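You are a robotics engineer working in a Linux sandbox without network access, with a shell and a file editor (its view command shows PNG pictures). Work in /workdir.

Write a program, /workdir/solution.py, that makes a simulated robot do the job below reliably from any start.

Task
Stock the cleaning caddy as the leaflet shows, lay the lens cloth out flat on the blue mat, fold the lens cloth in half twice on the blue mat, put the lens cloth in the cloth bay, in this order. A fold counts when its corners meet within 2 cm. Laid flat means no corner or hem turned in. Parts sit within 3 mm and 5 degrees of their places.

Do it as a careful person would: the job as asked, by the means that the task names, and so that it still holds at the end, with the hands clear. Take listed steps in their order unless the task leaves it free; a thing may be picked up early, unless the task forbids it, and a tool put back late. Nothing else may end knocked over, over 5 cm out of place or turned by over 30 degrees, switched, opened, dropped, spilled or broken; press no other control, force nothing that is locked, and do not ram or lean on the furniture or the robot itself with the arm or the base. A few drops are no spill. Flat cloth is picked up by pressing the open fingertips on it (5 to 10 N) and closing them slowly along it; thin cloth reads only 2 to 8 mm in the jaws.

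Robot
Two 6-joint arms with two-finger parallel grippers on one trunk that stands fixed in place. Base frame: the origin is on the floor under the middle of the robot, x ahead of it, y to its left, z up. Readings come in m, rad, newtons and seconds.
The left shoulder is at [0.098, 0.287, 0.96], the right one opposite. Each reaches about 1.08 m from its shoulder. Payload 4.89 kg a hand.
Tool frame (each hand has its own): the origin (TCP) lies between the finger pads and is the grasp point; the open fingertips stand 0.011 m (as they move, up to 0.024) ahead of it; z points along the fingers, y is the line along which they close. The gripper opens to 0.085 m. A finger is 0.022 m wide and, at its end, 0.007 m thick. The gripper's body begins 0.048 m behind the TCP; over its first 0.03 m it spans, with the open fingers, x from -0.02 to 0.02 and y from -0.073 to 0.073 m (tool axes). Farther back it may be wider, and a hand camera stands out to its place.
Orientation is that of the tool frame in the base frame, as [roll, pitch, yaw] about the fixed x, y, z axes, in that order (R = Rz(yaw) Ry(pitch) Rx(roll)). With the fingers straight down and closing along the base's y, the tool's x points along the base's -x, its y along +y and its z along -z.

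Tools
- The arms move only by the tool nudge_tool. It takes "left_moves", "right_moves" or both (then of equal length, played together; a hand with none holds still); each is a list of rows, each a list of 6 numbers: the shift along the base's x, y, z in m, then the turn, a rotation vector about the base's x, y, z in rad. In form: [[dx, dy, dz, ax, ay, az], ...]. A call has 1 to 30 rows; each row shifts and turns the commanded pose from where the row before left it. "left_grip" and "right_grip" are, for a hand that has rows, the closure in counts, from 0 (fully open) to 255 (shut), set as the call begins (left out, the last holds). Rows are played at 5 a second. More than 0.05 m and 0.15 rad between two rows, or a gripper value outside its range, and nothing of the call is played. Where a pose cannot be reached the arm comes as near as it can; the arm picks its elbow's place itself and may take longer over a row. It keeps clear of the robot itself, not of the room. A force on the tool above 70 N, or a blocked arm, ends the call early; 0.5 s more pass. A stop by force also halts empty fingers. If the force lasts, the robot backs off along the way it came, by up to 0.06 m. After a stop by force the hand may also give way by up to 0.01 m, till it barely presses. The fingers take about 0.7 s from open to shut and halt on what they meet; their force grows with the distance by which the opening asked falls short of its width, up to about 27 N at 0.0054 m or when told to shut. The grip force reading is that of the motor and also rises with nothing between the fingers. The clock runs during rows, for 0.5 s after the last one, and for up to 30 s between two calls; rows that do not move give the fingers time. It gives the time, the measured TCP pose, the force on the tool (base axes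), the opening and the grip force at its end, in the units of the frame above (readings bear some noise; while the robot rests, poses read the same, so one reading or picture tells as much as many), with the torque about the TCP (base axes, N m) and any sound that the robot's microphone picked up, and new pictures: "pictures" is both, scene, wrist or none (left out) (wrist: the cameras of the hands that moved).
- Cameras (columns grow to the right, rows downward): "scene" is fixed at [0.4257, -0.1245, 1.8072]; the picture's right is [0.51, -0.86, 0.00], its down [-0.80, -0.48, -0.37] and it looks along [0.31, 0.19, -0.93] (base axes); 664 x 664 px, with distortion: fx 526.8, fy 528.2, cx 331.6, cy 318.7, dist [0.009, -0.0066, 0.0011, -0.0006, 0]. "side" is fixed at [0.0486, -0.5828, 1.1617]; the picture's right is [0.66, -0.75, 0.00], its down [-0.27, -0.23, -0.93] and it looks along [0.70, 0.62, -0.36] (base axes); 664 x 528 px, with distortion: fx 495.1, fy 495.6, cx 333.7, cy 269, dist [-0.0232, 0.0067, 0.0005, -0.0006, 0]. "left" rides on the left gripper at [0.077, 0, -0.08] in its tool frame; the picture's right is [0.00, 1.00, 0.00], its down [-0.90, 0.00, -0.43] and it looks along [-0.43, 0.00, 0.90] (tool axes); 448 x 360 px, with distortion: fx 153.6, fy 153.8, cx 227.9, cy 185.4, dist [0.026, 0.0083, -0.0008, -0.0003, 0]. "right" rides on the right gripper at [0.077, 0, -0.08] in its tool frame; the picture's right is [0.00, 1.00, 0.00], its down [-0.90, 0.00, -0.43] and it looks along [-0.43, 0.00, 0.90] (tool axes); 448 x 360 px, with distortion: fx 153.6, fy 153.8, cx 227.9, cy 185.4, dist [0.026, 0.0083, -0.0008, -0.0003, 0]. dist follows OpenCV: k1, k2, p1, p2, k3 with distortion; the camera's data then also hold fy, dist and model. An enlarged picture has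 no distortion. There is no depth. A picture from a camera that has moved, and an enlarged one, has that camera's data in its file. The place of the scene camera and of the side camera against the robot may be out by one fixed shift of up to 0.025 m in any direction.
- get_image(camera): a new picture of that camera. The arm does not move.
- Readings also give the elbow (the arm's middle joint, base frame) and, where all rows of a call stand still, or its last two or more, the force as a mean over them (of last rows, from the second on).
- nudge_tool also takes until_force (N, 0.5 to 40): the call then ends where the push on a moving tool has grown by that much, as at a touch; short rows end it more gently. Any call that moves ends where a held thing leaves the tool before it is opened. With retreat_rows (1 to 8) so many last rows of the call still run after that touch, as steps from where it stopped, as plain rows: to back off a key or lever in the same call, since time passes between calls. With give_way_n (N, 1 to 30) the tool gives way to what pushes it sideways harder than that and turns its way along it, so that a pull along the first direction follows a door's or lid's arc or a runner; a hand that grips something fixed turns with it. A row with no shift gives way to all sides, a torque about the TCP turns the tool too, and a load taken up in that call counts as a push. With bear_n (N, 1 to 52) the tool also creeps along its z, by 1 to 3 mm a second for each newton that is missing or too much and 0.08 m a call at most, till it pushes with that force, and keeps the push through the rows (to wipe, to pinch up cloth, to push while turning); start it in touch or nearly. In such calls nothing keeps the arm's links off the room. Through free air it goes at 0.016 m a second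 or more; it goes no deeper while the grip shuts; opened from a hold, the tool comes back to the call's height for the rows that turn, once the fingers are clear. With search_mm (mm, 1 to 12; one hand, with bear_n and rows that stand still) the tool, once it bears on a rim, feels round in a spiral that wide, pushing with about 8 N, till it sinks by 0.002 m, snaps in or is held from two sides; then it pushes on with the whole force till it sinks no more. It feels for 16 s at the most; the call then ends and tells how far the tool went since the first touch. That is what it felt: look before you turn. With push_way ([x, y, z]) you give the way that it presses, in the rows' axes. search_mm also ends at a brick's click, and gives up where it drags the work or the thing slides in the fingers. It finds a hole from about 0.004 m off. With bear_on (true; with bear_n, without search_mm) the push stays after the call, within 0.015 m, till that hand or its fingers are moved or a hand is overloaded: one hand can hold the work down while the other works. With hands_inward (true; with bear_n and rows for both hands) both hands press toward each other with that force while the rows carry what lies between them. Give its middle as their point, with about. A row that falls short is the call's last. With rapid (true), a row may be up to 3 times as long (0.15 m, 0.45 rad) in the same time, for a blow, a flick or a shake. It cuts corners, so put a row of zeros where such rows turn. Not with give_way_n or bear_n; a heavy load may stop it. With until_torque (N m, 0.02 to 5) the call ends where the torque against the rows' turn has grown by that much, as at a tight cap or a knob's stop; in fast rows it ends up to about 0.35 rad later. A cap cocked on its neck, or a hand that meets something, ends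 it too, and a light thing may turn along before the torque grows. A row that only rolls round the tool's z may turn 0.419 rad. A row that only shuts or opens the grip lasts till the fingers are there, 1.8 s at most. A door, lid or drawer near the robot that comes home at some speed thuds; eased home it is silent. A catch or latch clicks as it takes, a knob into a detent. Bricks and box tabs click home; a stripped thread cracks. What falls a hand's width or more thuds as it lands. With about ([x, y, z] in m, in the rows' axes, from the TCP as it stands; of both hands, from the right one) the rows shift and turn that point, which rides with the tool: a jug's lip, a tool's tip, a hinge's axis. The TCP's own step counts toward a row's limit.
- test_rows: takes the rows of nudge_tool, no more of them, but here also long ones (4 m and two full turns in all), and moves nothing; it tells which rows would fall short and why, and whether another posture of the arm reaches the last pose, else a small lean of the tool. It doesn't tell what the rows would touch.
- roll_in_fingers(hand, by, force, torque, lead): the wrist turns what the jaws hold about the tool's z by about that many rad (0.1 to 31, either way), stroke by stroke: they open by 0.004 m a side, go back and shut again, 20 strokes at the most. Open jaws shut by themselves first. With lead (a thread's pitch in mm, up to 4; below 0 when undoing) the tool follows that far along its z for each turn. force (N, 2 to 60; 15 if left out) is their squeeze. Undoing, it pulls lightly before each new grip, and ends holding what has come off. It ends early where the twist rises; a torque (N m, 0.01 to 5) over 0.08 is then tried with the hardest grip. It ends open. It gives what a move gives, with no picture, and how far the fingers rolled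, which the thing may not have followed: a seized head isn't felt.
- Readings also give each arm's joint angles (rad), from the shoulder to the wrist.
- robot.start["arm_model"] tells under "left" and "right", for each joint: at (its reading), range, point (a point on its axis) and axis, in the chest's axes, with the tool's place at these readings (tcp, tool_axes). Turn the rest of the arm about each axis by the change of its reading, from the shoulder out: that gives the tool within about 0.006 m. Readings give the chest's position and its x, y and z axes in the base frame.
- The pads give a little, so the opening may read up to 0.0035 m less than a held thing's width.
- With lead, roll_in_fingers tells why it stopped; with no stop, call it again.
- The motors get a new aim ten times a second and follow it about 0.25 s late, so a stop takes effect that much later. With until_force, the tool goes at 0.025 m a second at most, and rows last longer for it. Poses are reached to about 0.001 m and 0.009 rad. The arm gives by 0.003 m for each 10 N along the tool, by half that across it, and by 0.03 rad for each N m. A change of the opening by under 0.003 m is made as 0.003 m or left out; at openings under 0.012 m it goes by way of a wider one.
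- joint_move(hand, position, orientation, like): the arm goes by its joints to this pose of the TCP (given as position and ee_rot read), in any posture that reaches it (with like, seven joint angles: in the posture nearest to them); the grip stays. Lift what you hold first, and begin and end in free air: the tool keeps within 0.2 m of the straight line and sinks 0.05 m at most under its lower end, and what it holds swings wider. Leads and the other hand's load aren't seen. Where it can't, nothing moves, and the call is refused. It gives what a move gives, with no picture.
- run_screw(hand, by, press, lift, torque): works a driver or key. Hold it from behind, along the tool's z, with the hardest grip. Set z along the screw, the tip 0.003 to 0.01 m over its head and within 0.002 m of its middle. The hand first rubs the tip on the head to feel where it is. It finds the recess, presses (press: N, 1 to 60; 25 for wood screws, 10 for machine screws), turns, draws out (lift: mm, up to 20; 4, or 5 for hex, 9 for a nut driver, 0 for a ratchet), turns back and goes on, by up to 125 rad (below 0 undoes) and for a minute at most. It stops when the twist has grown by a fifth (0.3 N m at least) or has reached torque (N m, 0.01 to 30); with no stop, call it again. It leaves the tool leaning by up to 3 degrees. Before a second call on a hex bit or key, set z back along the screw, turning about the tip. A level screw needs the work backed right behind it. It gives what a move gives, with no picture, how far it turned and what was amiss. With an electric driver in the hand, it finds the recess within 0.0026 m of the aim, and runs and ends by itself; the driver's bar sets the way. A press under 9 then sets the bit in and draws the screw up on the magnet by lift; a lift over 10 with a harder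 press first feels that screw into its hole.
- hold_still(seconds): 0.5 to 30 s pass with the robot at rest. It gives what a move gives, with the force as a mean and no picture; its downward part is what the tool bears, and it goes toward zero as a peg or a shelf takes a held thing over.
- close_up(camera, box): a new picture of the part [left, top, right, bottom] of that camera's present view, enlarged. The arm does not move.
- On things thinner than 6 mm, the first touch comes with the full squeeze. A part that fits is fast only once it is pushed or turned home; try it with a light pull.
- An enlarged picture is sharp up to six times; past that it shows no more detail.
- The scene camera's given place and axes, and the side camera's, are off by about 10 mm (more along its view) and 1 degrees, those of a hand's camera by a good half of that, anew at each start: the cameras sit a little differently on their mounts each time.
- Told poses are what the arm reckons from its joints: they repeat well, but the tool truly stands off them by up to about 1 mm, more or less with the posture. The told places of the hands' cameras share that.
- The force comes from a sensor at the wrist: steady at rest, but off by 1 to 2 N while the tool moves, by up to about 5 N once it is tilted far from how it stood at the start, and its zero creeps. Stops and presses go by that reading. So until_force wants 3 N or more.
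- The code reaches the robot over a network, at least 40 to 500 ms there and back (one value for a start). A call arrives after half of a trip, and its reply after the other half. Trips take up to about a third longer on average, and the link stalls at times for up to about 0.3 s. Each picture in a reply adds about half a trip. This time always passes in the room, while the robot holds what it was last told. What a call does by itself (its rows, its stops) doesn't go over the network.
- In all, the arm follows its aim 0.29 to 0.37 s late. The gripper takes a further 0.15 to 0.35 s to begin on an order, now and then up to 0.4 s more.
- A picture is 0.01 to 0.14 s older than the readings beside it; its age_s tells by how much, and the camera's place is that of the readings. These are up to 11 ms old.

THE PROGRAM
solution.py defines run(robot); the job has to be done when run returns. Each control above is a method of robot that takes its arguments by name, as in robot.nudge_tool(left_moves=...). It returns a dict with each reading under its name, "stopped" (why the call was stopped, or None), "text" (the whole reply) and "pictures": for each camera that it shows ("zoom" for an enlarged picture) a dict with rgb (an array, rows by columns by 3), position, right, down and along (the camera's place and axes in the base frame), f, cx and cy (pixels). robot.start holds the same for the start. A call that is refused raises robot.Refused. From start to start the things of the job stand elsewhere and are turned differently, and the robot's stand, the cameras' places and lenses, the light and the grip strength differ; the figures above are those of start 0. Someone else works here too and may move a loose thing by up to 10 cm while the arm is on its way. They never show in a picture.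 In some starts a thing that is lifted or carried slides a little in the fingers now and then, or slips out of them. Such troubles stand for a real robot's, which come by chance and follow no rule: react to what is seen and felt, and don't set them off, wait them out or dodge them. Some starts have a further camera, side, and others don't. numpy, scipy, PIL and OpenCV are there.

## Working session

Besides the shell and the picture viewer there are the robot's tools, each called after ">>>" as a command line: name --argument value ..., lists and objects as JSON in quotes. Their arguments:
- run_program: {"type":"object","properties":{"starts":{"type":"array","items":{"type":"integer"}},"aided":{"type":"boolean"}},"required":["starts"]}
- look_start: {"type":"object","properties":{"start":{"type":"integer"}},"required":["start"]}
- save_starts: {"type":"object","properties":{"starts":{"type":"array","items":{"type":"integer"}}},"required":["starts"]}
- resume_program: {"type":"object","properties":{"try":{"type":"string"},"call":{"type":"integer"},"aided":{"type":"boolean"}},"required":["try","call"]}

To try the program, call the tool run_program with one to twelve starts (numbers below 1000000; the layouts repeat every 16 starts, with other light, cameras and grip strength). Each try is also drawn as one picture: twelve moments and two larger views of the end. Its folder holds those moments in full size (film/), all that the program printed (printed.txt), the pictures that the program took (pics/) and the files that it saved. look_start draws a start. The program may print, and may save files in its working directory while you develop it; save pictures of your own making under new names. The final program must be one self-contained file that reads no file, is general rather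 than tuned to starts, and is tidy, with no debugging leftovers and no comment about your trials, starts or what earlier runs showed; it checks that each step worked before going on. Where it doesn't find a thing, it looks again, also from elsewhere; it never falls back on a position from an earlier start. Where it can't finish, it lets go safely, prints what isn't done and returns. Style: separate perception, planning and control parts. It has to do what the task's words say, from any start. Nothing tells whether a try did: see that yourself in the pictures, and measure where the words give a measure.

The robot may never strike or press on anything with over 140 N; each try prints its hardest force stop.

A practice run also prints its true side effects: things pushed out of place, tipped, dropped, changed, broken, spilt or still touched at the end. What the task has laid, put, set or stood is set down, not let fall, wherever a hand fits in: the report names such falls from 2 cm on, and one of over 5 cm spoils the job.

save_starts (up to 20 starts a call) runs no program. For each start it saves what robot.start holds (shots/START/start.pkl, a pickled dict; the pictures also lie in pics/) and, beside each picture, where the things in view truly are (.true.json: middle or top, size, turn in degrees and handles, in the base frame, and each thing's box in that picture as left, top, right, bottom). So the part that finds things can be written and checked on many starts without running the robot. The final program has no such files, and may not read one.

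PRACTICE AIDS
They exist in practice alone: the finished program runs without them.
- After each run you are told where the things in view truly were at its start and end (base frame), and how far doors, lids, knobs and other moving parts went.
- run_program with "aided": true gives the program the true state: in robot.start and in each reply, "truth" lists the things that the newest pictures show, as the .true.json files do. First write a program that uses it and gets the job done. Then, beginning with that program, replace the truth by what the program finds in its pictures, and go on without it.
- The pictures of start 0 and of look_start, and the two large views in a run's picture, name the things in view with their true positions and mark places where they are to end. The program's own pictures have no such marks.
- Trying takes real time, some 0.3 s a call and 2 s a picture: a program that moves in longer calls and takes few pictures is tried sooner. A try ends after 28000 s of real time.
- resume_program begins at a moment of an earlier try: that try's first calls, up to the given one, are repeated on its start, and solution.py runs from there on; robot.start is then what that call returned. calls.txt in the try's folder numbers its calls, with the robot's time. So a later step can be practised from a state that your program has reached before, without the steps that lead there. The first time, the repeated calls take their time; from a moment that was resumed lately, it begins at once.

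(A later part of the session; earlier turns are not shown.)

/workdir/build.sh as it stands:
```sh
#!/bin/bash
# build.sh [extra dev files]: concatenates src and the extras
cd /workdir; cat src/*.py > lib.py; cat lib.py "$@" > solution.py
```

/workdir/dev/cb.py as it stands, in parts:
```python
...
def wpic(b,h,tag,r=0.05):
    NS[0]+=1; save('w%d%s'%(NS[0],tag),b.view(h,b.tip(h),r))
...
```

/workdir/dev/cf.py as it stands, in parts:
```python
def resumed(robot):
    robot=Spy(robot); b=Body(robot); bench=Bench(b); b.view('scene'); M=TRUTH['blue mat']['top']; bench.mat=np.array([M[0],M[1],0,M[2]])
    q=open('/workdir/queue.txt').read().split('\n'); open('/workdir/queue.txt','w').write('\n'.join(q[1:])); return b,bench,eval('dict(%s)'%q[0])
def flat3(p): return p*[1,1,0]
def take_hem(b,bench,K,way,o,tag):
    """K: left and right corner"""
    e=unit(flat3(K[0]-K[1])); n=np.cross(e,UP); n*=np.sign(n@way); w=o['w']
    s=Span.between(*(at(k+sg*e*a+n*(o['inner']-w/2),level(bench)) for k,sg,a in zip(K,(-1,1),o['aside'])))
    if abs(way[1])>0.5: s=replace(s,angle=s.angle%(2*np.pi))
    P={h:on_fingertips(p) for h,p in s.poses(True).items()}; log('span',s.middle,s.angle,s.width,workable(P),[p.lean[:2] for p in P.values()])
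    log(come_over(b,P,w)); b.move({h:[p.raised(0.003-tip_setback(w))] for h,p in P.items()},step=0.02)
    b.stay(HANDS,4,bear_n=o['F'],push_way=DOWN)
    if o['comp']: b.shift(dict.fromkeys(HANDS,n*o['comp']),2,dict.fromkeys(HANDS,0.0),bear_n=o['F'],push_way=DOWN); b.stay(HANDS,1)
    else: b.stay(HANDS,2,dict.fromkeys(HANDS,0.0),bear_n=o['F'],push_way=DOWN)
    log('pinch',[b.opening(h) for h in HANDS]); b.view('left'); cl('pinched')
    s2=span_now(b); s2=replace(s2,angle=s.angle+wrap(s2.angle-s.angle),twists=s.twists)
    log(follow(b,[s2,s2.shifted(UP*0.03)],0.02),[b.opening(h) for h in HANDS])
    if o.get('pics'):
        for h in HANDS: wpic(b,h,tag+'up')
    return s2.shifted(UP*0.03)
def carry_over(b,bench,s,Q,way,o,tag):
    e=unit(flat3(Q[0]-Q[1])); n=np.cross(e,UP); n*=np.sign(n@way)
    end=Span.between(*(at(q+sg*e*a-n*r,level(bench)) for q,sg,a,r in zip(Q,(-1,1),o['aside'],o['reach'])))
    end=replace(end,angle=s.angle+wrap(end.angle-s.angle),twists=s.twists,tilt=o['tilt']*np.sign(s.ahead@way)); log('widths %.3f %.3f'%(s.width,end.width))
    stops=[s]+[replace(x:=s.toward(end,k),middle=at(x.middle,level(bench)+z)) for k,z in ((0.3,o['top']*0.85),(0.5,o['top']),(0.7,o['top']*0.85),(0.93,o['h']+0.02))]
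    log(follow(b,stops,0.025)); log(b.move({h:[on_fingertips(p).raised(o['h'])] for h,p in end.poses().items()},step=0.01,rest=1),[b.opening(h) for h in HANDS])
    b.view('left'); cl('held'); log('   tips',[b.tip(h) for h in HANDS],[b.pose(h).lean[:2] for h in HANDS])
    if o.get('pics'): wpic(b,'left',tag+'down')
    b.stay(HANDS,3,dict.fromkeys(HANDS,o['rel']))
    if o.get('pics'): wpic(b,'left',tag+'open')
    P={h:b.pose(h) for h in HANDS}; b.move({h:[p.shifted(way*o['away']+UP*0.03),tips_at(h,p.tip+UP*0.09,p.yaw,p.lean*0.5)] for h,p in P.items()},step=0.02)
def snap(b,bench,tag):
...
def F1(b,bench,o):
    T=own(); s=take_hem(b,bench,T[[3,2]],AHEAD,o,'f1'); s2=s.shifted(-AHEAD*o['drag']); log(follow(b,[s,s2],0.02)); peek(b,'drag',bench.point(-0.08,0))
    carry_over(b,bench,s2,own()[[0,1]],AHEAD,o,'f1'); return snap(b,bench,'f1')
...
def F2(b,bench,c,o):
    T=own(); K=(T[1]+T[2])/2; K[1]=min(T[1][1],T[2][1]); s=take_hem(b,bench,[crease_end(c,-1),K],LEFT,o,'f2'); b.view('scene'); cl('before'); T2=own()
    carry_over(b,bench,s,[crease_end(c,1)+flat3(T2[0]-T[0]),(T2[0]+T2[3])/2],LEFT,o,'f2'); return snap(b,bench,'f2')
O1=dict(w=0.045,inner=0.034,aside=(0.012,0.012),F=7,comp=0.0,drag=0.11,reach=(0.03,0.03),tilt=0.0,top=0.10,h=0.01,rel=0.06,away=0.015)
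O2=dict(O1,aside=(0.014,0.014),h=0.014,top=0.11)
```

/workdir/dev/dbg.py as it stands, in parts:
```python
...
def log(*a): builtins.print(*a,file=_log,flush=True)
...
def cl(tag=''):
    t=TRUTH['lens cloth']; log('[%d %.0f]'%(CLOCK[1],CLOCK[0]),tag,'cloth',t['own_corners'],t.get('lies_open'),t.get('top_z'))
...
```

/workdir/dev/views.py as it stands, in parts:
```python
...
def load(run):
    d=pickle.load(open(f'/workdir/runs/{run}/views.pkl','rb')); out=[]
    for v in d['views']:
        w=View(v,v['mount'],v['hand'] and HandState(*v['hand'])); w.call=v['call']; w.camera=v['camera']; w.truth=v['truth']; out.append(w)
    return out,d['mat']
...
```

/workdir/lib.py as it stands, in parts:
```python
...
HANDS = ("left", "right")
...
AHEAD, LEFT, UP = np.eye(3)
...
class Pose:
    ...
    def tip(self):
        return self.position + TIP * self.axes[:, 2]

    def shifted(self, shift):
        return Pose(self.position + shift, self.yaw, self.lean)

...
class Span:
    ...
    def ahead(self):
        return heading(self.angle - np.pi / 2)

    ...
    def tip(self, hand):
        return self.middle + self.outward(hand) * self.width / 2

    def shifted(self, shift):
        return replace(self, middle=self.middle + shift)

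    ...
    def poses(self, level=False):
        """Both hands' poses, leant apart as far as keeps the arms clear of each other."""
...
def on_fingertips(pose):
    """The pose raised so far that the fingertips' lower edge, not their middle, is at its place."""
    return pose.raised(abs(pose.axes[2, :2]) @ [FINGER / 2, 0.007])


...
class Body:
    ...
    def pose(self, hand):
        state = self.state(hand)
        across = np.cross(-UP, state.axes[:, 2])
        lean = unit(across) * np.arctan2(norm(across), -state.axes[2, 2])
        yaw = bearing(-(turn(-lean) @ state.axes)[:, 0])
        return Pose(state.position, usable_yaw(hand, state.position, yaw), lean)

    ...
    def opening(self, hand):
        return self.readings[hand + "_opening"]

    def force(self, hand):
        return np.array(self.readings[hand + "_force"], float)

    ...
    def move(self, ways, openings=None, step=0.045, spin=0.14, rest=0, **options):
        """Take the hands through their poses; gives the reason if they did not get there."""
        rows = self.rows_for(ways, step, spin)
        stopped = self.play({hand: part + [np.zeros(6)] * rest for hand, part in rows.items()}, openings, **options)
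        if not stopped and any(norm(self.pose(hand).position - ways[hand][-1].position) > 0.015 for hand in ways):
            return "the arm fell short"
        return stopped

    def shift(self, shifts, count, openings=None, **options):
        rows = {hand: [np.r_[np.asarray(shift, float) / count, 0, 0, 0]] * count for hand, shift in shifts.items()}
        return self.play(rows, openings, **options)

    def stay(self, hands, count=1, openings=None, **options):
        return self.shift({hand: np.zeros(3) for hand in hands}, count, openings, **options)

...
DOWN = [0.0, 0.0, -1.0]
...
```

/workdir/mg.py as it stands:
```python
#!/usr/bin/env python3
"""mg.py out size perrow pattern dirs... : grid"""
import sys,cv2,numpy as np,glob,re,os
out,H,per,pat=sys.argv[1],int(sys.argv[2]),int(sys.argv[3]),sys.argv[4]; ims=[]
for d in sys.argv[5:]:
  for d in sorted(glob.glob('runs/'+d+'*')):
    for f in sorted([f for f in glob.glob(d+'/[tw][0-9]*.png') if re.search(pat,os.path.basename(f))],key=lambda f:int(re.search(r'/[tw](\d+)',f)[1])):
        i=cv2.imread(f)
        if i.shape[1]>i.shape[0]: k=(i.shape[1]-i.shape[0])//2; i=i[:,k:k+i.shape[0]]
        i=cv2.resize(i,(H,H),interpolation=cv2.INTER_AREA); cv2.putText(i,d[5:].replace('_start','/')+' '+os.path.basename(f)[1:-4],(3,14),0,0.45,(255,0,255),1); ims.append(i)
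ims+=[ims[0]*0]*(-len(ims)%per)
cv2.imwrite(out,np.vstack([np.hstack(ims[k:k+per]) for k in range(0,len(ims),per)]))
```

View /workdir/v/a.png

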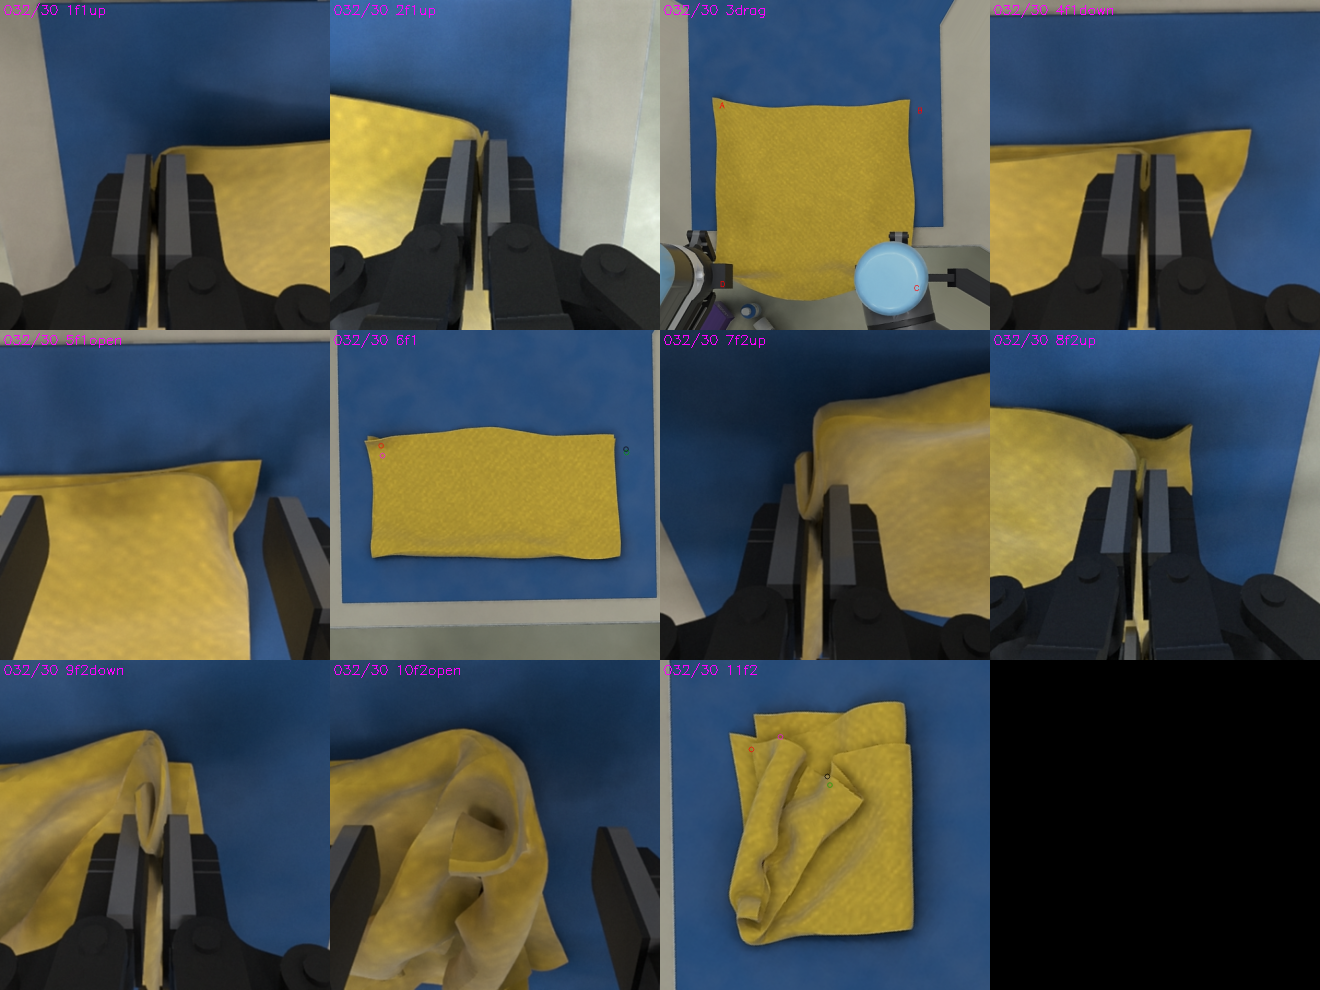

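```bash
cd /workdir && python3 - <<'E'
s=open('dev/cf.py').read()
s=s.replace("""    q=open('/workdir/queue.txt')""","""    for v in pickle.load(open('/workdir/runs/031_start30/views.pkl','rb'))['views']: b.mounts[v['camera']][:]=v['mount']
    log('time',time.strftime('%X'))
    q=open('/workdir/queue.txt')""")
s=s.replace("""    if o['comp']: b.shift(dict.fromkeys(HANDS,n*o['comp']),2,dict.fromkeys(HANDS,0.0),bear_n=o['F'],push_way=DOWN); b.stay(HANDS,1)
""","""    if o['comp']:
        for k in range(o['steps']):
            b.shift(dict.fromkeys(HANDS,n*o['comp']*w/2/o['steps']),2,dict.fromkeys(HANDS,w*(1-(k+1)/o['steps'])),bear_n=o['F'],push_way=DOWN)
            if o.get('pics')==2: wpic(b,'right',tag+'close'); cl('close'); log('      ',b.tip('right'),b.opening('right'),b.force('right'))
""")
s=s.replace("""    P={h:on_fingertips(p) for h,p in s.poses(True).items()}; log('span'""","""    P={h:on_fingertips(p) for h,p in replace(s,tilt=-o['dip']*np.sign(s.ahead@way)).poses(True).items()}; log('span'""")
s=s.replace("""    P={h:b.pose(h) for h in HANDS}; b.move({h:[p.shifted(way*o['away']+UP*0.03)""","""    if o['brush']:
        b.shift(dict.fromkeys(HANDS,way*o['brush']),8)
        if o.get('pics'): wpic(b,'right',tag+'brush')
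    P={h:b.pose(h) for h in HANDS}; b.move({h:[p.shifted(way*o['away']+UP*0.03)""")
s=s.replace("wpic(b,'left',tag+'down')","wpic(b,'right',tag+'down')").replace("wpic(b,'left',tag+'open')","wpic(b,'right',tag+'open')")
s=s.replace("rel=0.06,away=0.015)","rel=0.06,away=0.015,steps=3,dip=0.0,brush=0)")
open('dev/cf.py','w').write(s)
E
cat > dev/e27.py <<'E'
def run(robot):
    b,bench,v=resumed(robot); log(v); cl('r1')
    c=F1(b,bench,dict(O1,**v.get('a',{})))
    F2(b,bench,c,dict(O2,pics=2,**v.get('b',{}))); log('time',time.strftime('%X'))
E
cat > queue.txt <<'E'
a=dict(rel=0.02,brush=0.045,h=0.008,reach=(0.031,0.031)),b=dict(comp=1.0,rel=0.02,brush=0.05,h=0.014)
a=dict(tilt=0.5,reach=(0.031,0.031)),b=dict(comp=1.0,dip=0.06,F=10,w=0.042,tilt=0.0)
E
./build.sh dev/dbg.py dev/cb.py dev/cf.py dev/e27.py
```

```text
(no output)
```

>>> resume_program --try "031_start30" --call 104 --aided true

```text
start 30: the program ran to its end; ended at 273 s after 47 calls; force stops 0; side effects: cc cleaner on the floor; cc rinse on the floor; cc blower on the floor; cc swabs on the floor; cc loupe on the floor; cc tissue on the floor; picture: runs/033_start30/film.png
truly, at the start (base frame, m): cleaning caddy middle [0.79, -0.413, 0.755], turned 96.0 degrees; lens cleaner bottle middle [0.713, 0.153, 0.786], turned -45.0 degrees; rinse bottle middle [0.643, 0.147, 0.786], turned -80.0 degrees; air blower middle [0.799, 0.206, 0.801], turned -88.0 degrees; swab tube middle [0.646, 0.393, 0.782], turned -19.0 degrees; lens brush middle [0.775, 0.454, 0.787], turned 88.0 degrees; loupe middle [0.757, 0.372, 0.767], turned 134.0 degrees; lens tissue pack middle [0.684, 0.22, 0.776], turned -158.0 degrees; lens cloth middle [0.906, 0.26, 0.747], its own corners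 [[0.894, 0.352, 0.756], [0.889, 0.134, 0.741], [0.914, 0.298, 0.744], [0.916, 0.205, 0.757]], 35% lying open; blue mat top [0.818, -0.075, 0.742], turned -90.0 degrees; cloth bay top [0.855, -0.406, 0.744], turned 96.0 degrees
truly, at the end (base frame, m): cleaning caddy middle [0.778, -0.474, 0.755], turned -90.0 degrees; lens cleaner bottle middle [0.481, 0.203, 0.046], turned -35.0 degrees; rinse bottle middle [0.418, 0.16, 0.018], turned -52.0 degrees; air blower middle [0.525, 0.764, 0.024], turned 101.0 degrees; swab tube middle [0.484, 0.847, 0.015], turned 0.0 degrees; lens brush middle [0.775, 0.454, 0.787], turned 88.0 degrees; loupe middle [0.721, 0.44, 0.027], turned 75.0 degrees; lens tissue pack middle [0.478, 0.279, 0.036], turned -140.0 degrees; lens cloth middle [0.749, 0.006, 0.749], its own corners [[0.828, 0.081, 0.743], [0.717, -0.045, 0.771], [0.818, 0.07, 0.764], [0.824, 0.077, 0.753]], 26% lying open; blue mat top [0.818, -0.075, 0.742], turned -90.0 degrees; cloth bay top [0.712, -0.474, 0.744], turned -90.0 degrees
```

>>> resume_program --try "031_start30" --call 104 --aided true

```text
start 30: the program ran to its end; ended at 262 s after 44 calls; force stops 0; side effects: cc cleaner on the floor; cc rinse on the floor; cc blower on the floor; cc swabs on the floor; cc loupe on the floor; cc tissue on the floor; picture: runs/034_start30/film.png
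truly, at the start (base frame, m): cleaning caddy middle [0.79, -0.413, 0.755], turned 96.0 degrees; lens cleaner bottle middle [0.713, 0.153, 0.786], turned -45.0 degrees; rinse bottle middle [0.643, 0.147, 0.786], turned -80.0 degrees; air blower middle [0.799, 0.206, 0.801], turned -88.0 degrees; swab tube middle [0.646, 0.393, 0.782], turned -19.0 degrees; lens brush middle [0.775, 0.454, 0.787], turned 88.0 degrees; loupe middle [0.757, 0.372, 0.767], turned 134.0 degrees; lens tissue pack middle [0.684, 0.22, 0.776], turned -158.0 degrees; lens cloth middle [0.906, 0.26, 0.747], its own corners [[0.894, 0.352, 0.756], [0.889, 0.134, 0.741], [0.914, 0.298, 0.744], [0.916, 0.205, 0.757]], 35% lying open; blue mat top [0.818, -0.075, 0.742], turned -90.0 degrees; cloth bay top [0.855, -0.406, 0.744], turned 96.0 degrees
truly, at the end (base frame, m): cleaning caddy middle [0.778, -0.474, 0.755], turned -90.0 degrees; lens cleaner bottle middle [0.481, 0.203, 0.046], turned -35.0 degrees; rinse bottle middle [0.418, 0.16, 0.018], turned -52.0 degrees; air blower middle [0.525, 0.764, 0.024], turned 101.0 degrees; swab tube middle [0.484, 0.847, 0.015], turned 0.0 degrees; lens brush middle [0.775, 0.454, 0.787], turned 88.0 degrees; lens tissue pack middle [0.478, 0.279, 0.036], turned -140.0 degrees; lens cloth middle [0.753, -0.004, 0.75], its own corners [[0.828, 0.081, 0.743], [0.736, -0.079, 0.768], [0.823, 0.06, 0.767], [0.827, 0.078, 0.753]], 29% lying open; blue mat top [0.818, -0.075, 0.742], turned -90.0 degrees; cloth bay top [0.712, -0.474, 0.744], turned -90.0 degrees; leaflet middle [1.152, -0.174, 0.873], turned -84.0 degrees
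```

```bash
cd /workdir; for d in runs/03[34]*; do echo $d; cut -c1-200 $d/log.txt | grep -v '^True\|^None$'; done; python3 mg.py v/a.png 300 5 . 033 034
```

```text
runs/033_start30
time 09:25:39
{'a': {'rel': 0.02, 'brush': 0.045, 'h': 0.008, 'reach': (0.031, 0.031)}, 'b': {'comp': 1.0, 'rel': 0.02, 'brush': 0.05, 'h': 0.014}}
[4 206] r1 cloth [[0.955, 0.075, 0.743], [0.949, -0.216, 0.743], [0.648, -0.212, 0.743], [0.654, 0.082, 0.743]] 1.0 0.751
span [ 0.6625 -0.0652  0.7445] 1.5503909961083586 0.2700612181162283 True [array([-0.,  0.]), array([ 0., -0.])]
pinch [0.0025, 0.0025]
[9 216] pinched cloth [[0.941, 0.079, 0.743], [0.934, -0.219, 0.743], [0.661, -0.212, 0.743], [0.667, 0.079, 0.745]] 0.97 0.758
[12 219] drag cloth [[0.828, 0.081, 0.743], [0.821, -0.217, 0.743], [0.551, -0.213, 0.774], [0.557, 0.079, 0.775]] 0.96 0.788
widths 0.270 0.274
None [0.0025, 0.0025]
[15 225] held cloth [[0.828, 0.081, 0.743], [0.821, -0.217, 0.743], [0.79, -0.216, 0.751], [0.797, 0.081, 0.752]] 0.49 0.765
   tips [array([0.7971, 0.0704, 0.7517]), array([ 0.7904, -0.204 ,  0.7519])] [array([-0.    , -0.0004]), array([0.002 , 0.0015])]
[21 236] f1 cloth [[0.829, 0.081, 0.743], [0.822, -0.218, 0.743], [0.82, -0.215, 0.757], [0.809, 0.074, 0.762]] 0.53 0.762
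span [ 0.7487 -0.2073  0.7445] 3.1532954361483263 0.11640950505761782 True [array([ 0.0023, -0.2   ]), array([-0.0023,  0.2   ])]
[26 248] close cloth [[0.829, 0.081, 0.743], [0.822, -0.215, 0.743], [0.825, -0.213, 0.747], [0.808, 0.074, 0.762]] 0.53 0.762
       [ 0.8079 -0.1991  0.7453] 0.0305 [-0.5 -0.1  8.9]
[28 250] close cloth [[0.828, 0.081, 0.743], [0.821, -0.203, 0.742], [0.817, -0.2, 0.746], [0.805, 0.071, 0.761]] 0.5 0.769
       [ 0.8082 -0.1932  0.7466] 0.0147 [ 0.7 -1.2  8.8]
[30 252] close cloth [[0.828, 0.081, 0.743], [0.812, -0.203, 0.746], [0.816, -0.187, 0.744], [0.805, 0.071, 0.761]] 0.49 0.769
       [ 0.8084 -0.1861  0.7465] 0.0025 [-0.4 -3.5  7.6]
pinch [0.0053, 0.0025]
[31 252] pinched cloth [[0.828, 0.081, 0.743], [0.812, -0.203, 0.746], [0.816, -0.187, 0.744], [0.805, 0.071, 0.761]] 0.49 0.769
[35 254] before cloth [[0.828, 0.081, 0.743], [0.803, -0.212, 0.745], [0.814, -0.185, 0.77], [0.805, 0.071, 0.761]] 0.49 0.794
widths 0.116 0.103
None [0.0027, 0.0025]
[38 260] held cloth [[0.828, 0.081, 0.743], [0.714, -0.046, 0.778], [0.81, 0.046, 0.757], [0.807, 0.072, 0.761]] 0.24 0.785
   tips [array([0.6987, 0.0476, 0.7617]), array([0.8019, 0.0469, 0.7596])] [array([-0.0085, -0.2789]), array([0.0639, 0.1499])]
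   [42] text: clock: 265.1 left_position: [0.6928, 0.0975, 0.7839] left_ee_rot: [-3.138, 0.279, 3.115] left_force: [0.3, 0.6, 0.4] left_wrist_torque: [-0.06, 0.05, 0.0] left_opening: 0.0195 left_finge
   [44] text: clock: 266.6 left_position: [0.6925, 0.1046, 0.7983] left_ee_rot: [-3.138, 0.279, 3.115] left_force: [0.5, -0.2, 0.3] left_wrist_torque: [0.03, 0.1, 0.02] left_opening: 0.0195 left_finge
[47 273] f2 cloth [[0.828, 0.081, 0.743], [0.717, -0.045, 0.771], [0.818, 0.07, 0.764], [0.824, 0.077, 0.753]] 0.26 0.771
time 09:32:17
runs/034_start30
time 09:33:51
{'a': {'tilt': 0.5, 'reach': (0.031, 0.031)}, 'b': {'comp': 1.0, 'dip': 0.06, 'F': 10, 'w': 0.042, 'tilt': 0.0}}
[4 206] r1 cloth [[0.955, 0.075, 0.743], [0.949, -0.216, 0.743], [0.648, -0.212, 0.743], [0.654, 0.082, 0.743]] 1.0 0.751
span [ 0.6625 -0.0652  0.7445] 1.5503909961083586 0.2700612181162283 True [array([-0.,  0.]), array([ 0., -0.])]
pinch [0.0025, 0.0025]
[9 216] pinched cloth [[0.941, 0.079, 0.743], [0.934, -0.219, 0.743], [0.661, -0.212, 0.744], [0.667, 0.08, 0.745]] 0.97 0.758
[12 219] drag cloth [[0.828, 0.081, 0.743], [0.822, -0.217, 0.743], [0.552, -0.213, 0.775], [0.557, 0.08, 0.775]] 0.96 0.788
widths 0.270 0.274
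None [0.0025, 0.0025]
[15 225] held cloth [[0.828, 0.081, 0.743], [0.822, -0.217, 0.743], [0.79, -0.216, 0.758], [0.797, 0.08, 0.757]] 0.49 0.77
   tips [array([0.7965, 0.0694, 0.7573]), array([ 0.7909, -0.2043,  0.7579])] [array([-0.0329,  0.3462]), array([0.0125, 0.4994])]
[20 234] f1 cloth [[0.828, 0.081, 0.743], [0.822, -0.217, 0.743], [0.821, -0.215, 0.757], [0.814, 0.078, 0.765]] 0.53 0.765
span [ 0.7487 -0.2054  0.7445] 3.1613120274879014 0.11719065661550972 True [array([ 0.0639, -0.1988]), array([0.056 , 0.2011])]
[25 244] close cloth [[0.828, 0.081, 0.744], [0.822, -0.213, 0.743], [0.825, -0.213, 0.745], [0.816, 0.075, 0.765]] 0.53 0.765
       [ 0.8085 -0.1996  0.745 ] 0.0293 [-0.9 -7.  12. ]
[27 246] close cloth [[0.828, 0.081, 0.744], [0.82, -0.194, 0.742], [0.825, -0.192, 0.743], [0.816, 0.075, 0.765]] 0.51 0.765
       [ 0.8091 -0.1899  0.7458] 0.0127 [ 2.3 -2.1  9.8]
[29 248] close cloth [[0.828, 0.081, 0.744], [0.819, -0.189, 0.742], [0.824, -0.187, 0.744], [0.816, 0.075, 0.765]] 0.5 0.765
       [ 0.8086 -0.1856  0.7463] 0.0025 [ 0.2 -6.2 12.7]
pinch [0.0027, 0.0025]
[30 248] pinched cloth [[0.828, 0.081, 0.744], [0.819, -0.189, 0.742], [0.824, -0.187, 0.744], [0.816, 0.075, 0.765]] 0.5 0.765
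[34 250] before cloth [[0.828, 0.081, 0.744], [0.81, -0.21, 0.75], [0.822, -0.184, 0.767], [0.816, 0.075, 0.765]] 0.5 0.784
widths 0.119 0.109
None [0.0027, 0.0025]
[37 256] held cloth [[0.828, 0.081, 0.743], [0.737, -0.081, 0.765], [0.824, 0.048, 0.76], [0.818, 0.074, 0.765]] 0.28 0.783
   tips [array([0.6992, 0.0477, 0.7613]), array([0.8074, 0.0481, 0.7605])] [array([-0.0041, -0.283 ]), array([0.0684, 0.136 ])]
   [41] text: clock: 260.8 left_position: [0.6948, 0.051, 0.861] left_ee_rot: [-3.142, 0.168, 3.14] left_force: [0.0, 0.6, 0.6] left_wrist_torque: [-0.06, 0.02, 0.0] left_opening: 0.06 left_finger_for
   [42] text: clock: 261.8 left_position: [0.6948, 0.0513, 0.8799] left_ee_rot: [3.14, 0.168, 3.14] left_force: [0.0, 0.4, 0.4] left_wrist_torque: [-0.05, 0.02, 0.01] left_opening: 0.06 left_finger_fo
[44 262] f2 cloth [[0.828, 0.081, 0.743], [0.736, -0.079, 0.768], [0.823, 0.06, 0.767], [0.827, 0.078, 0.753]] 0.29 0.772
time 09:39:07
```

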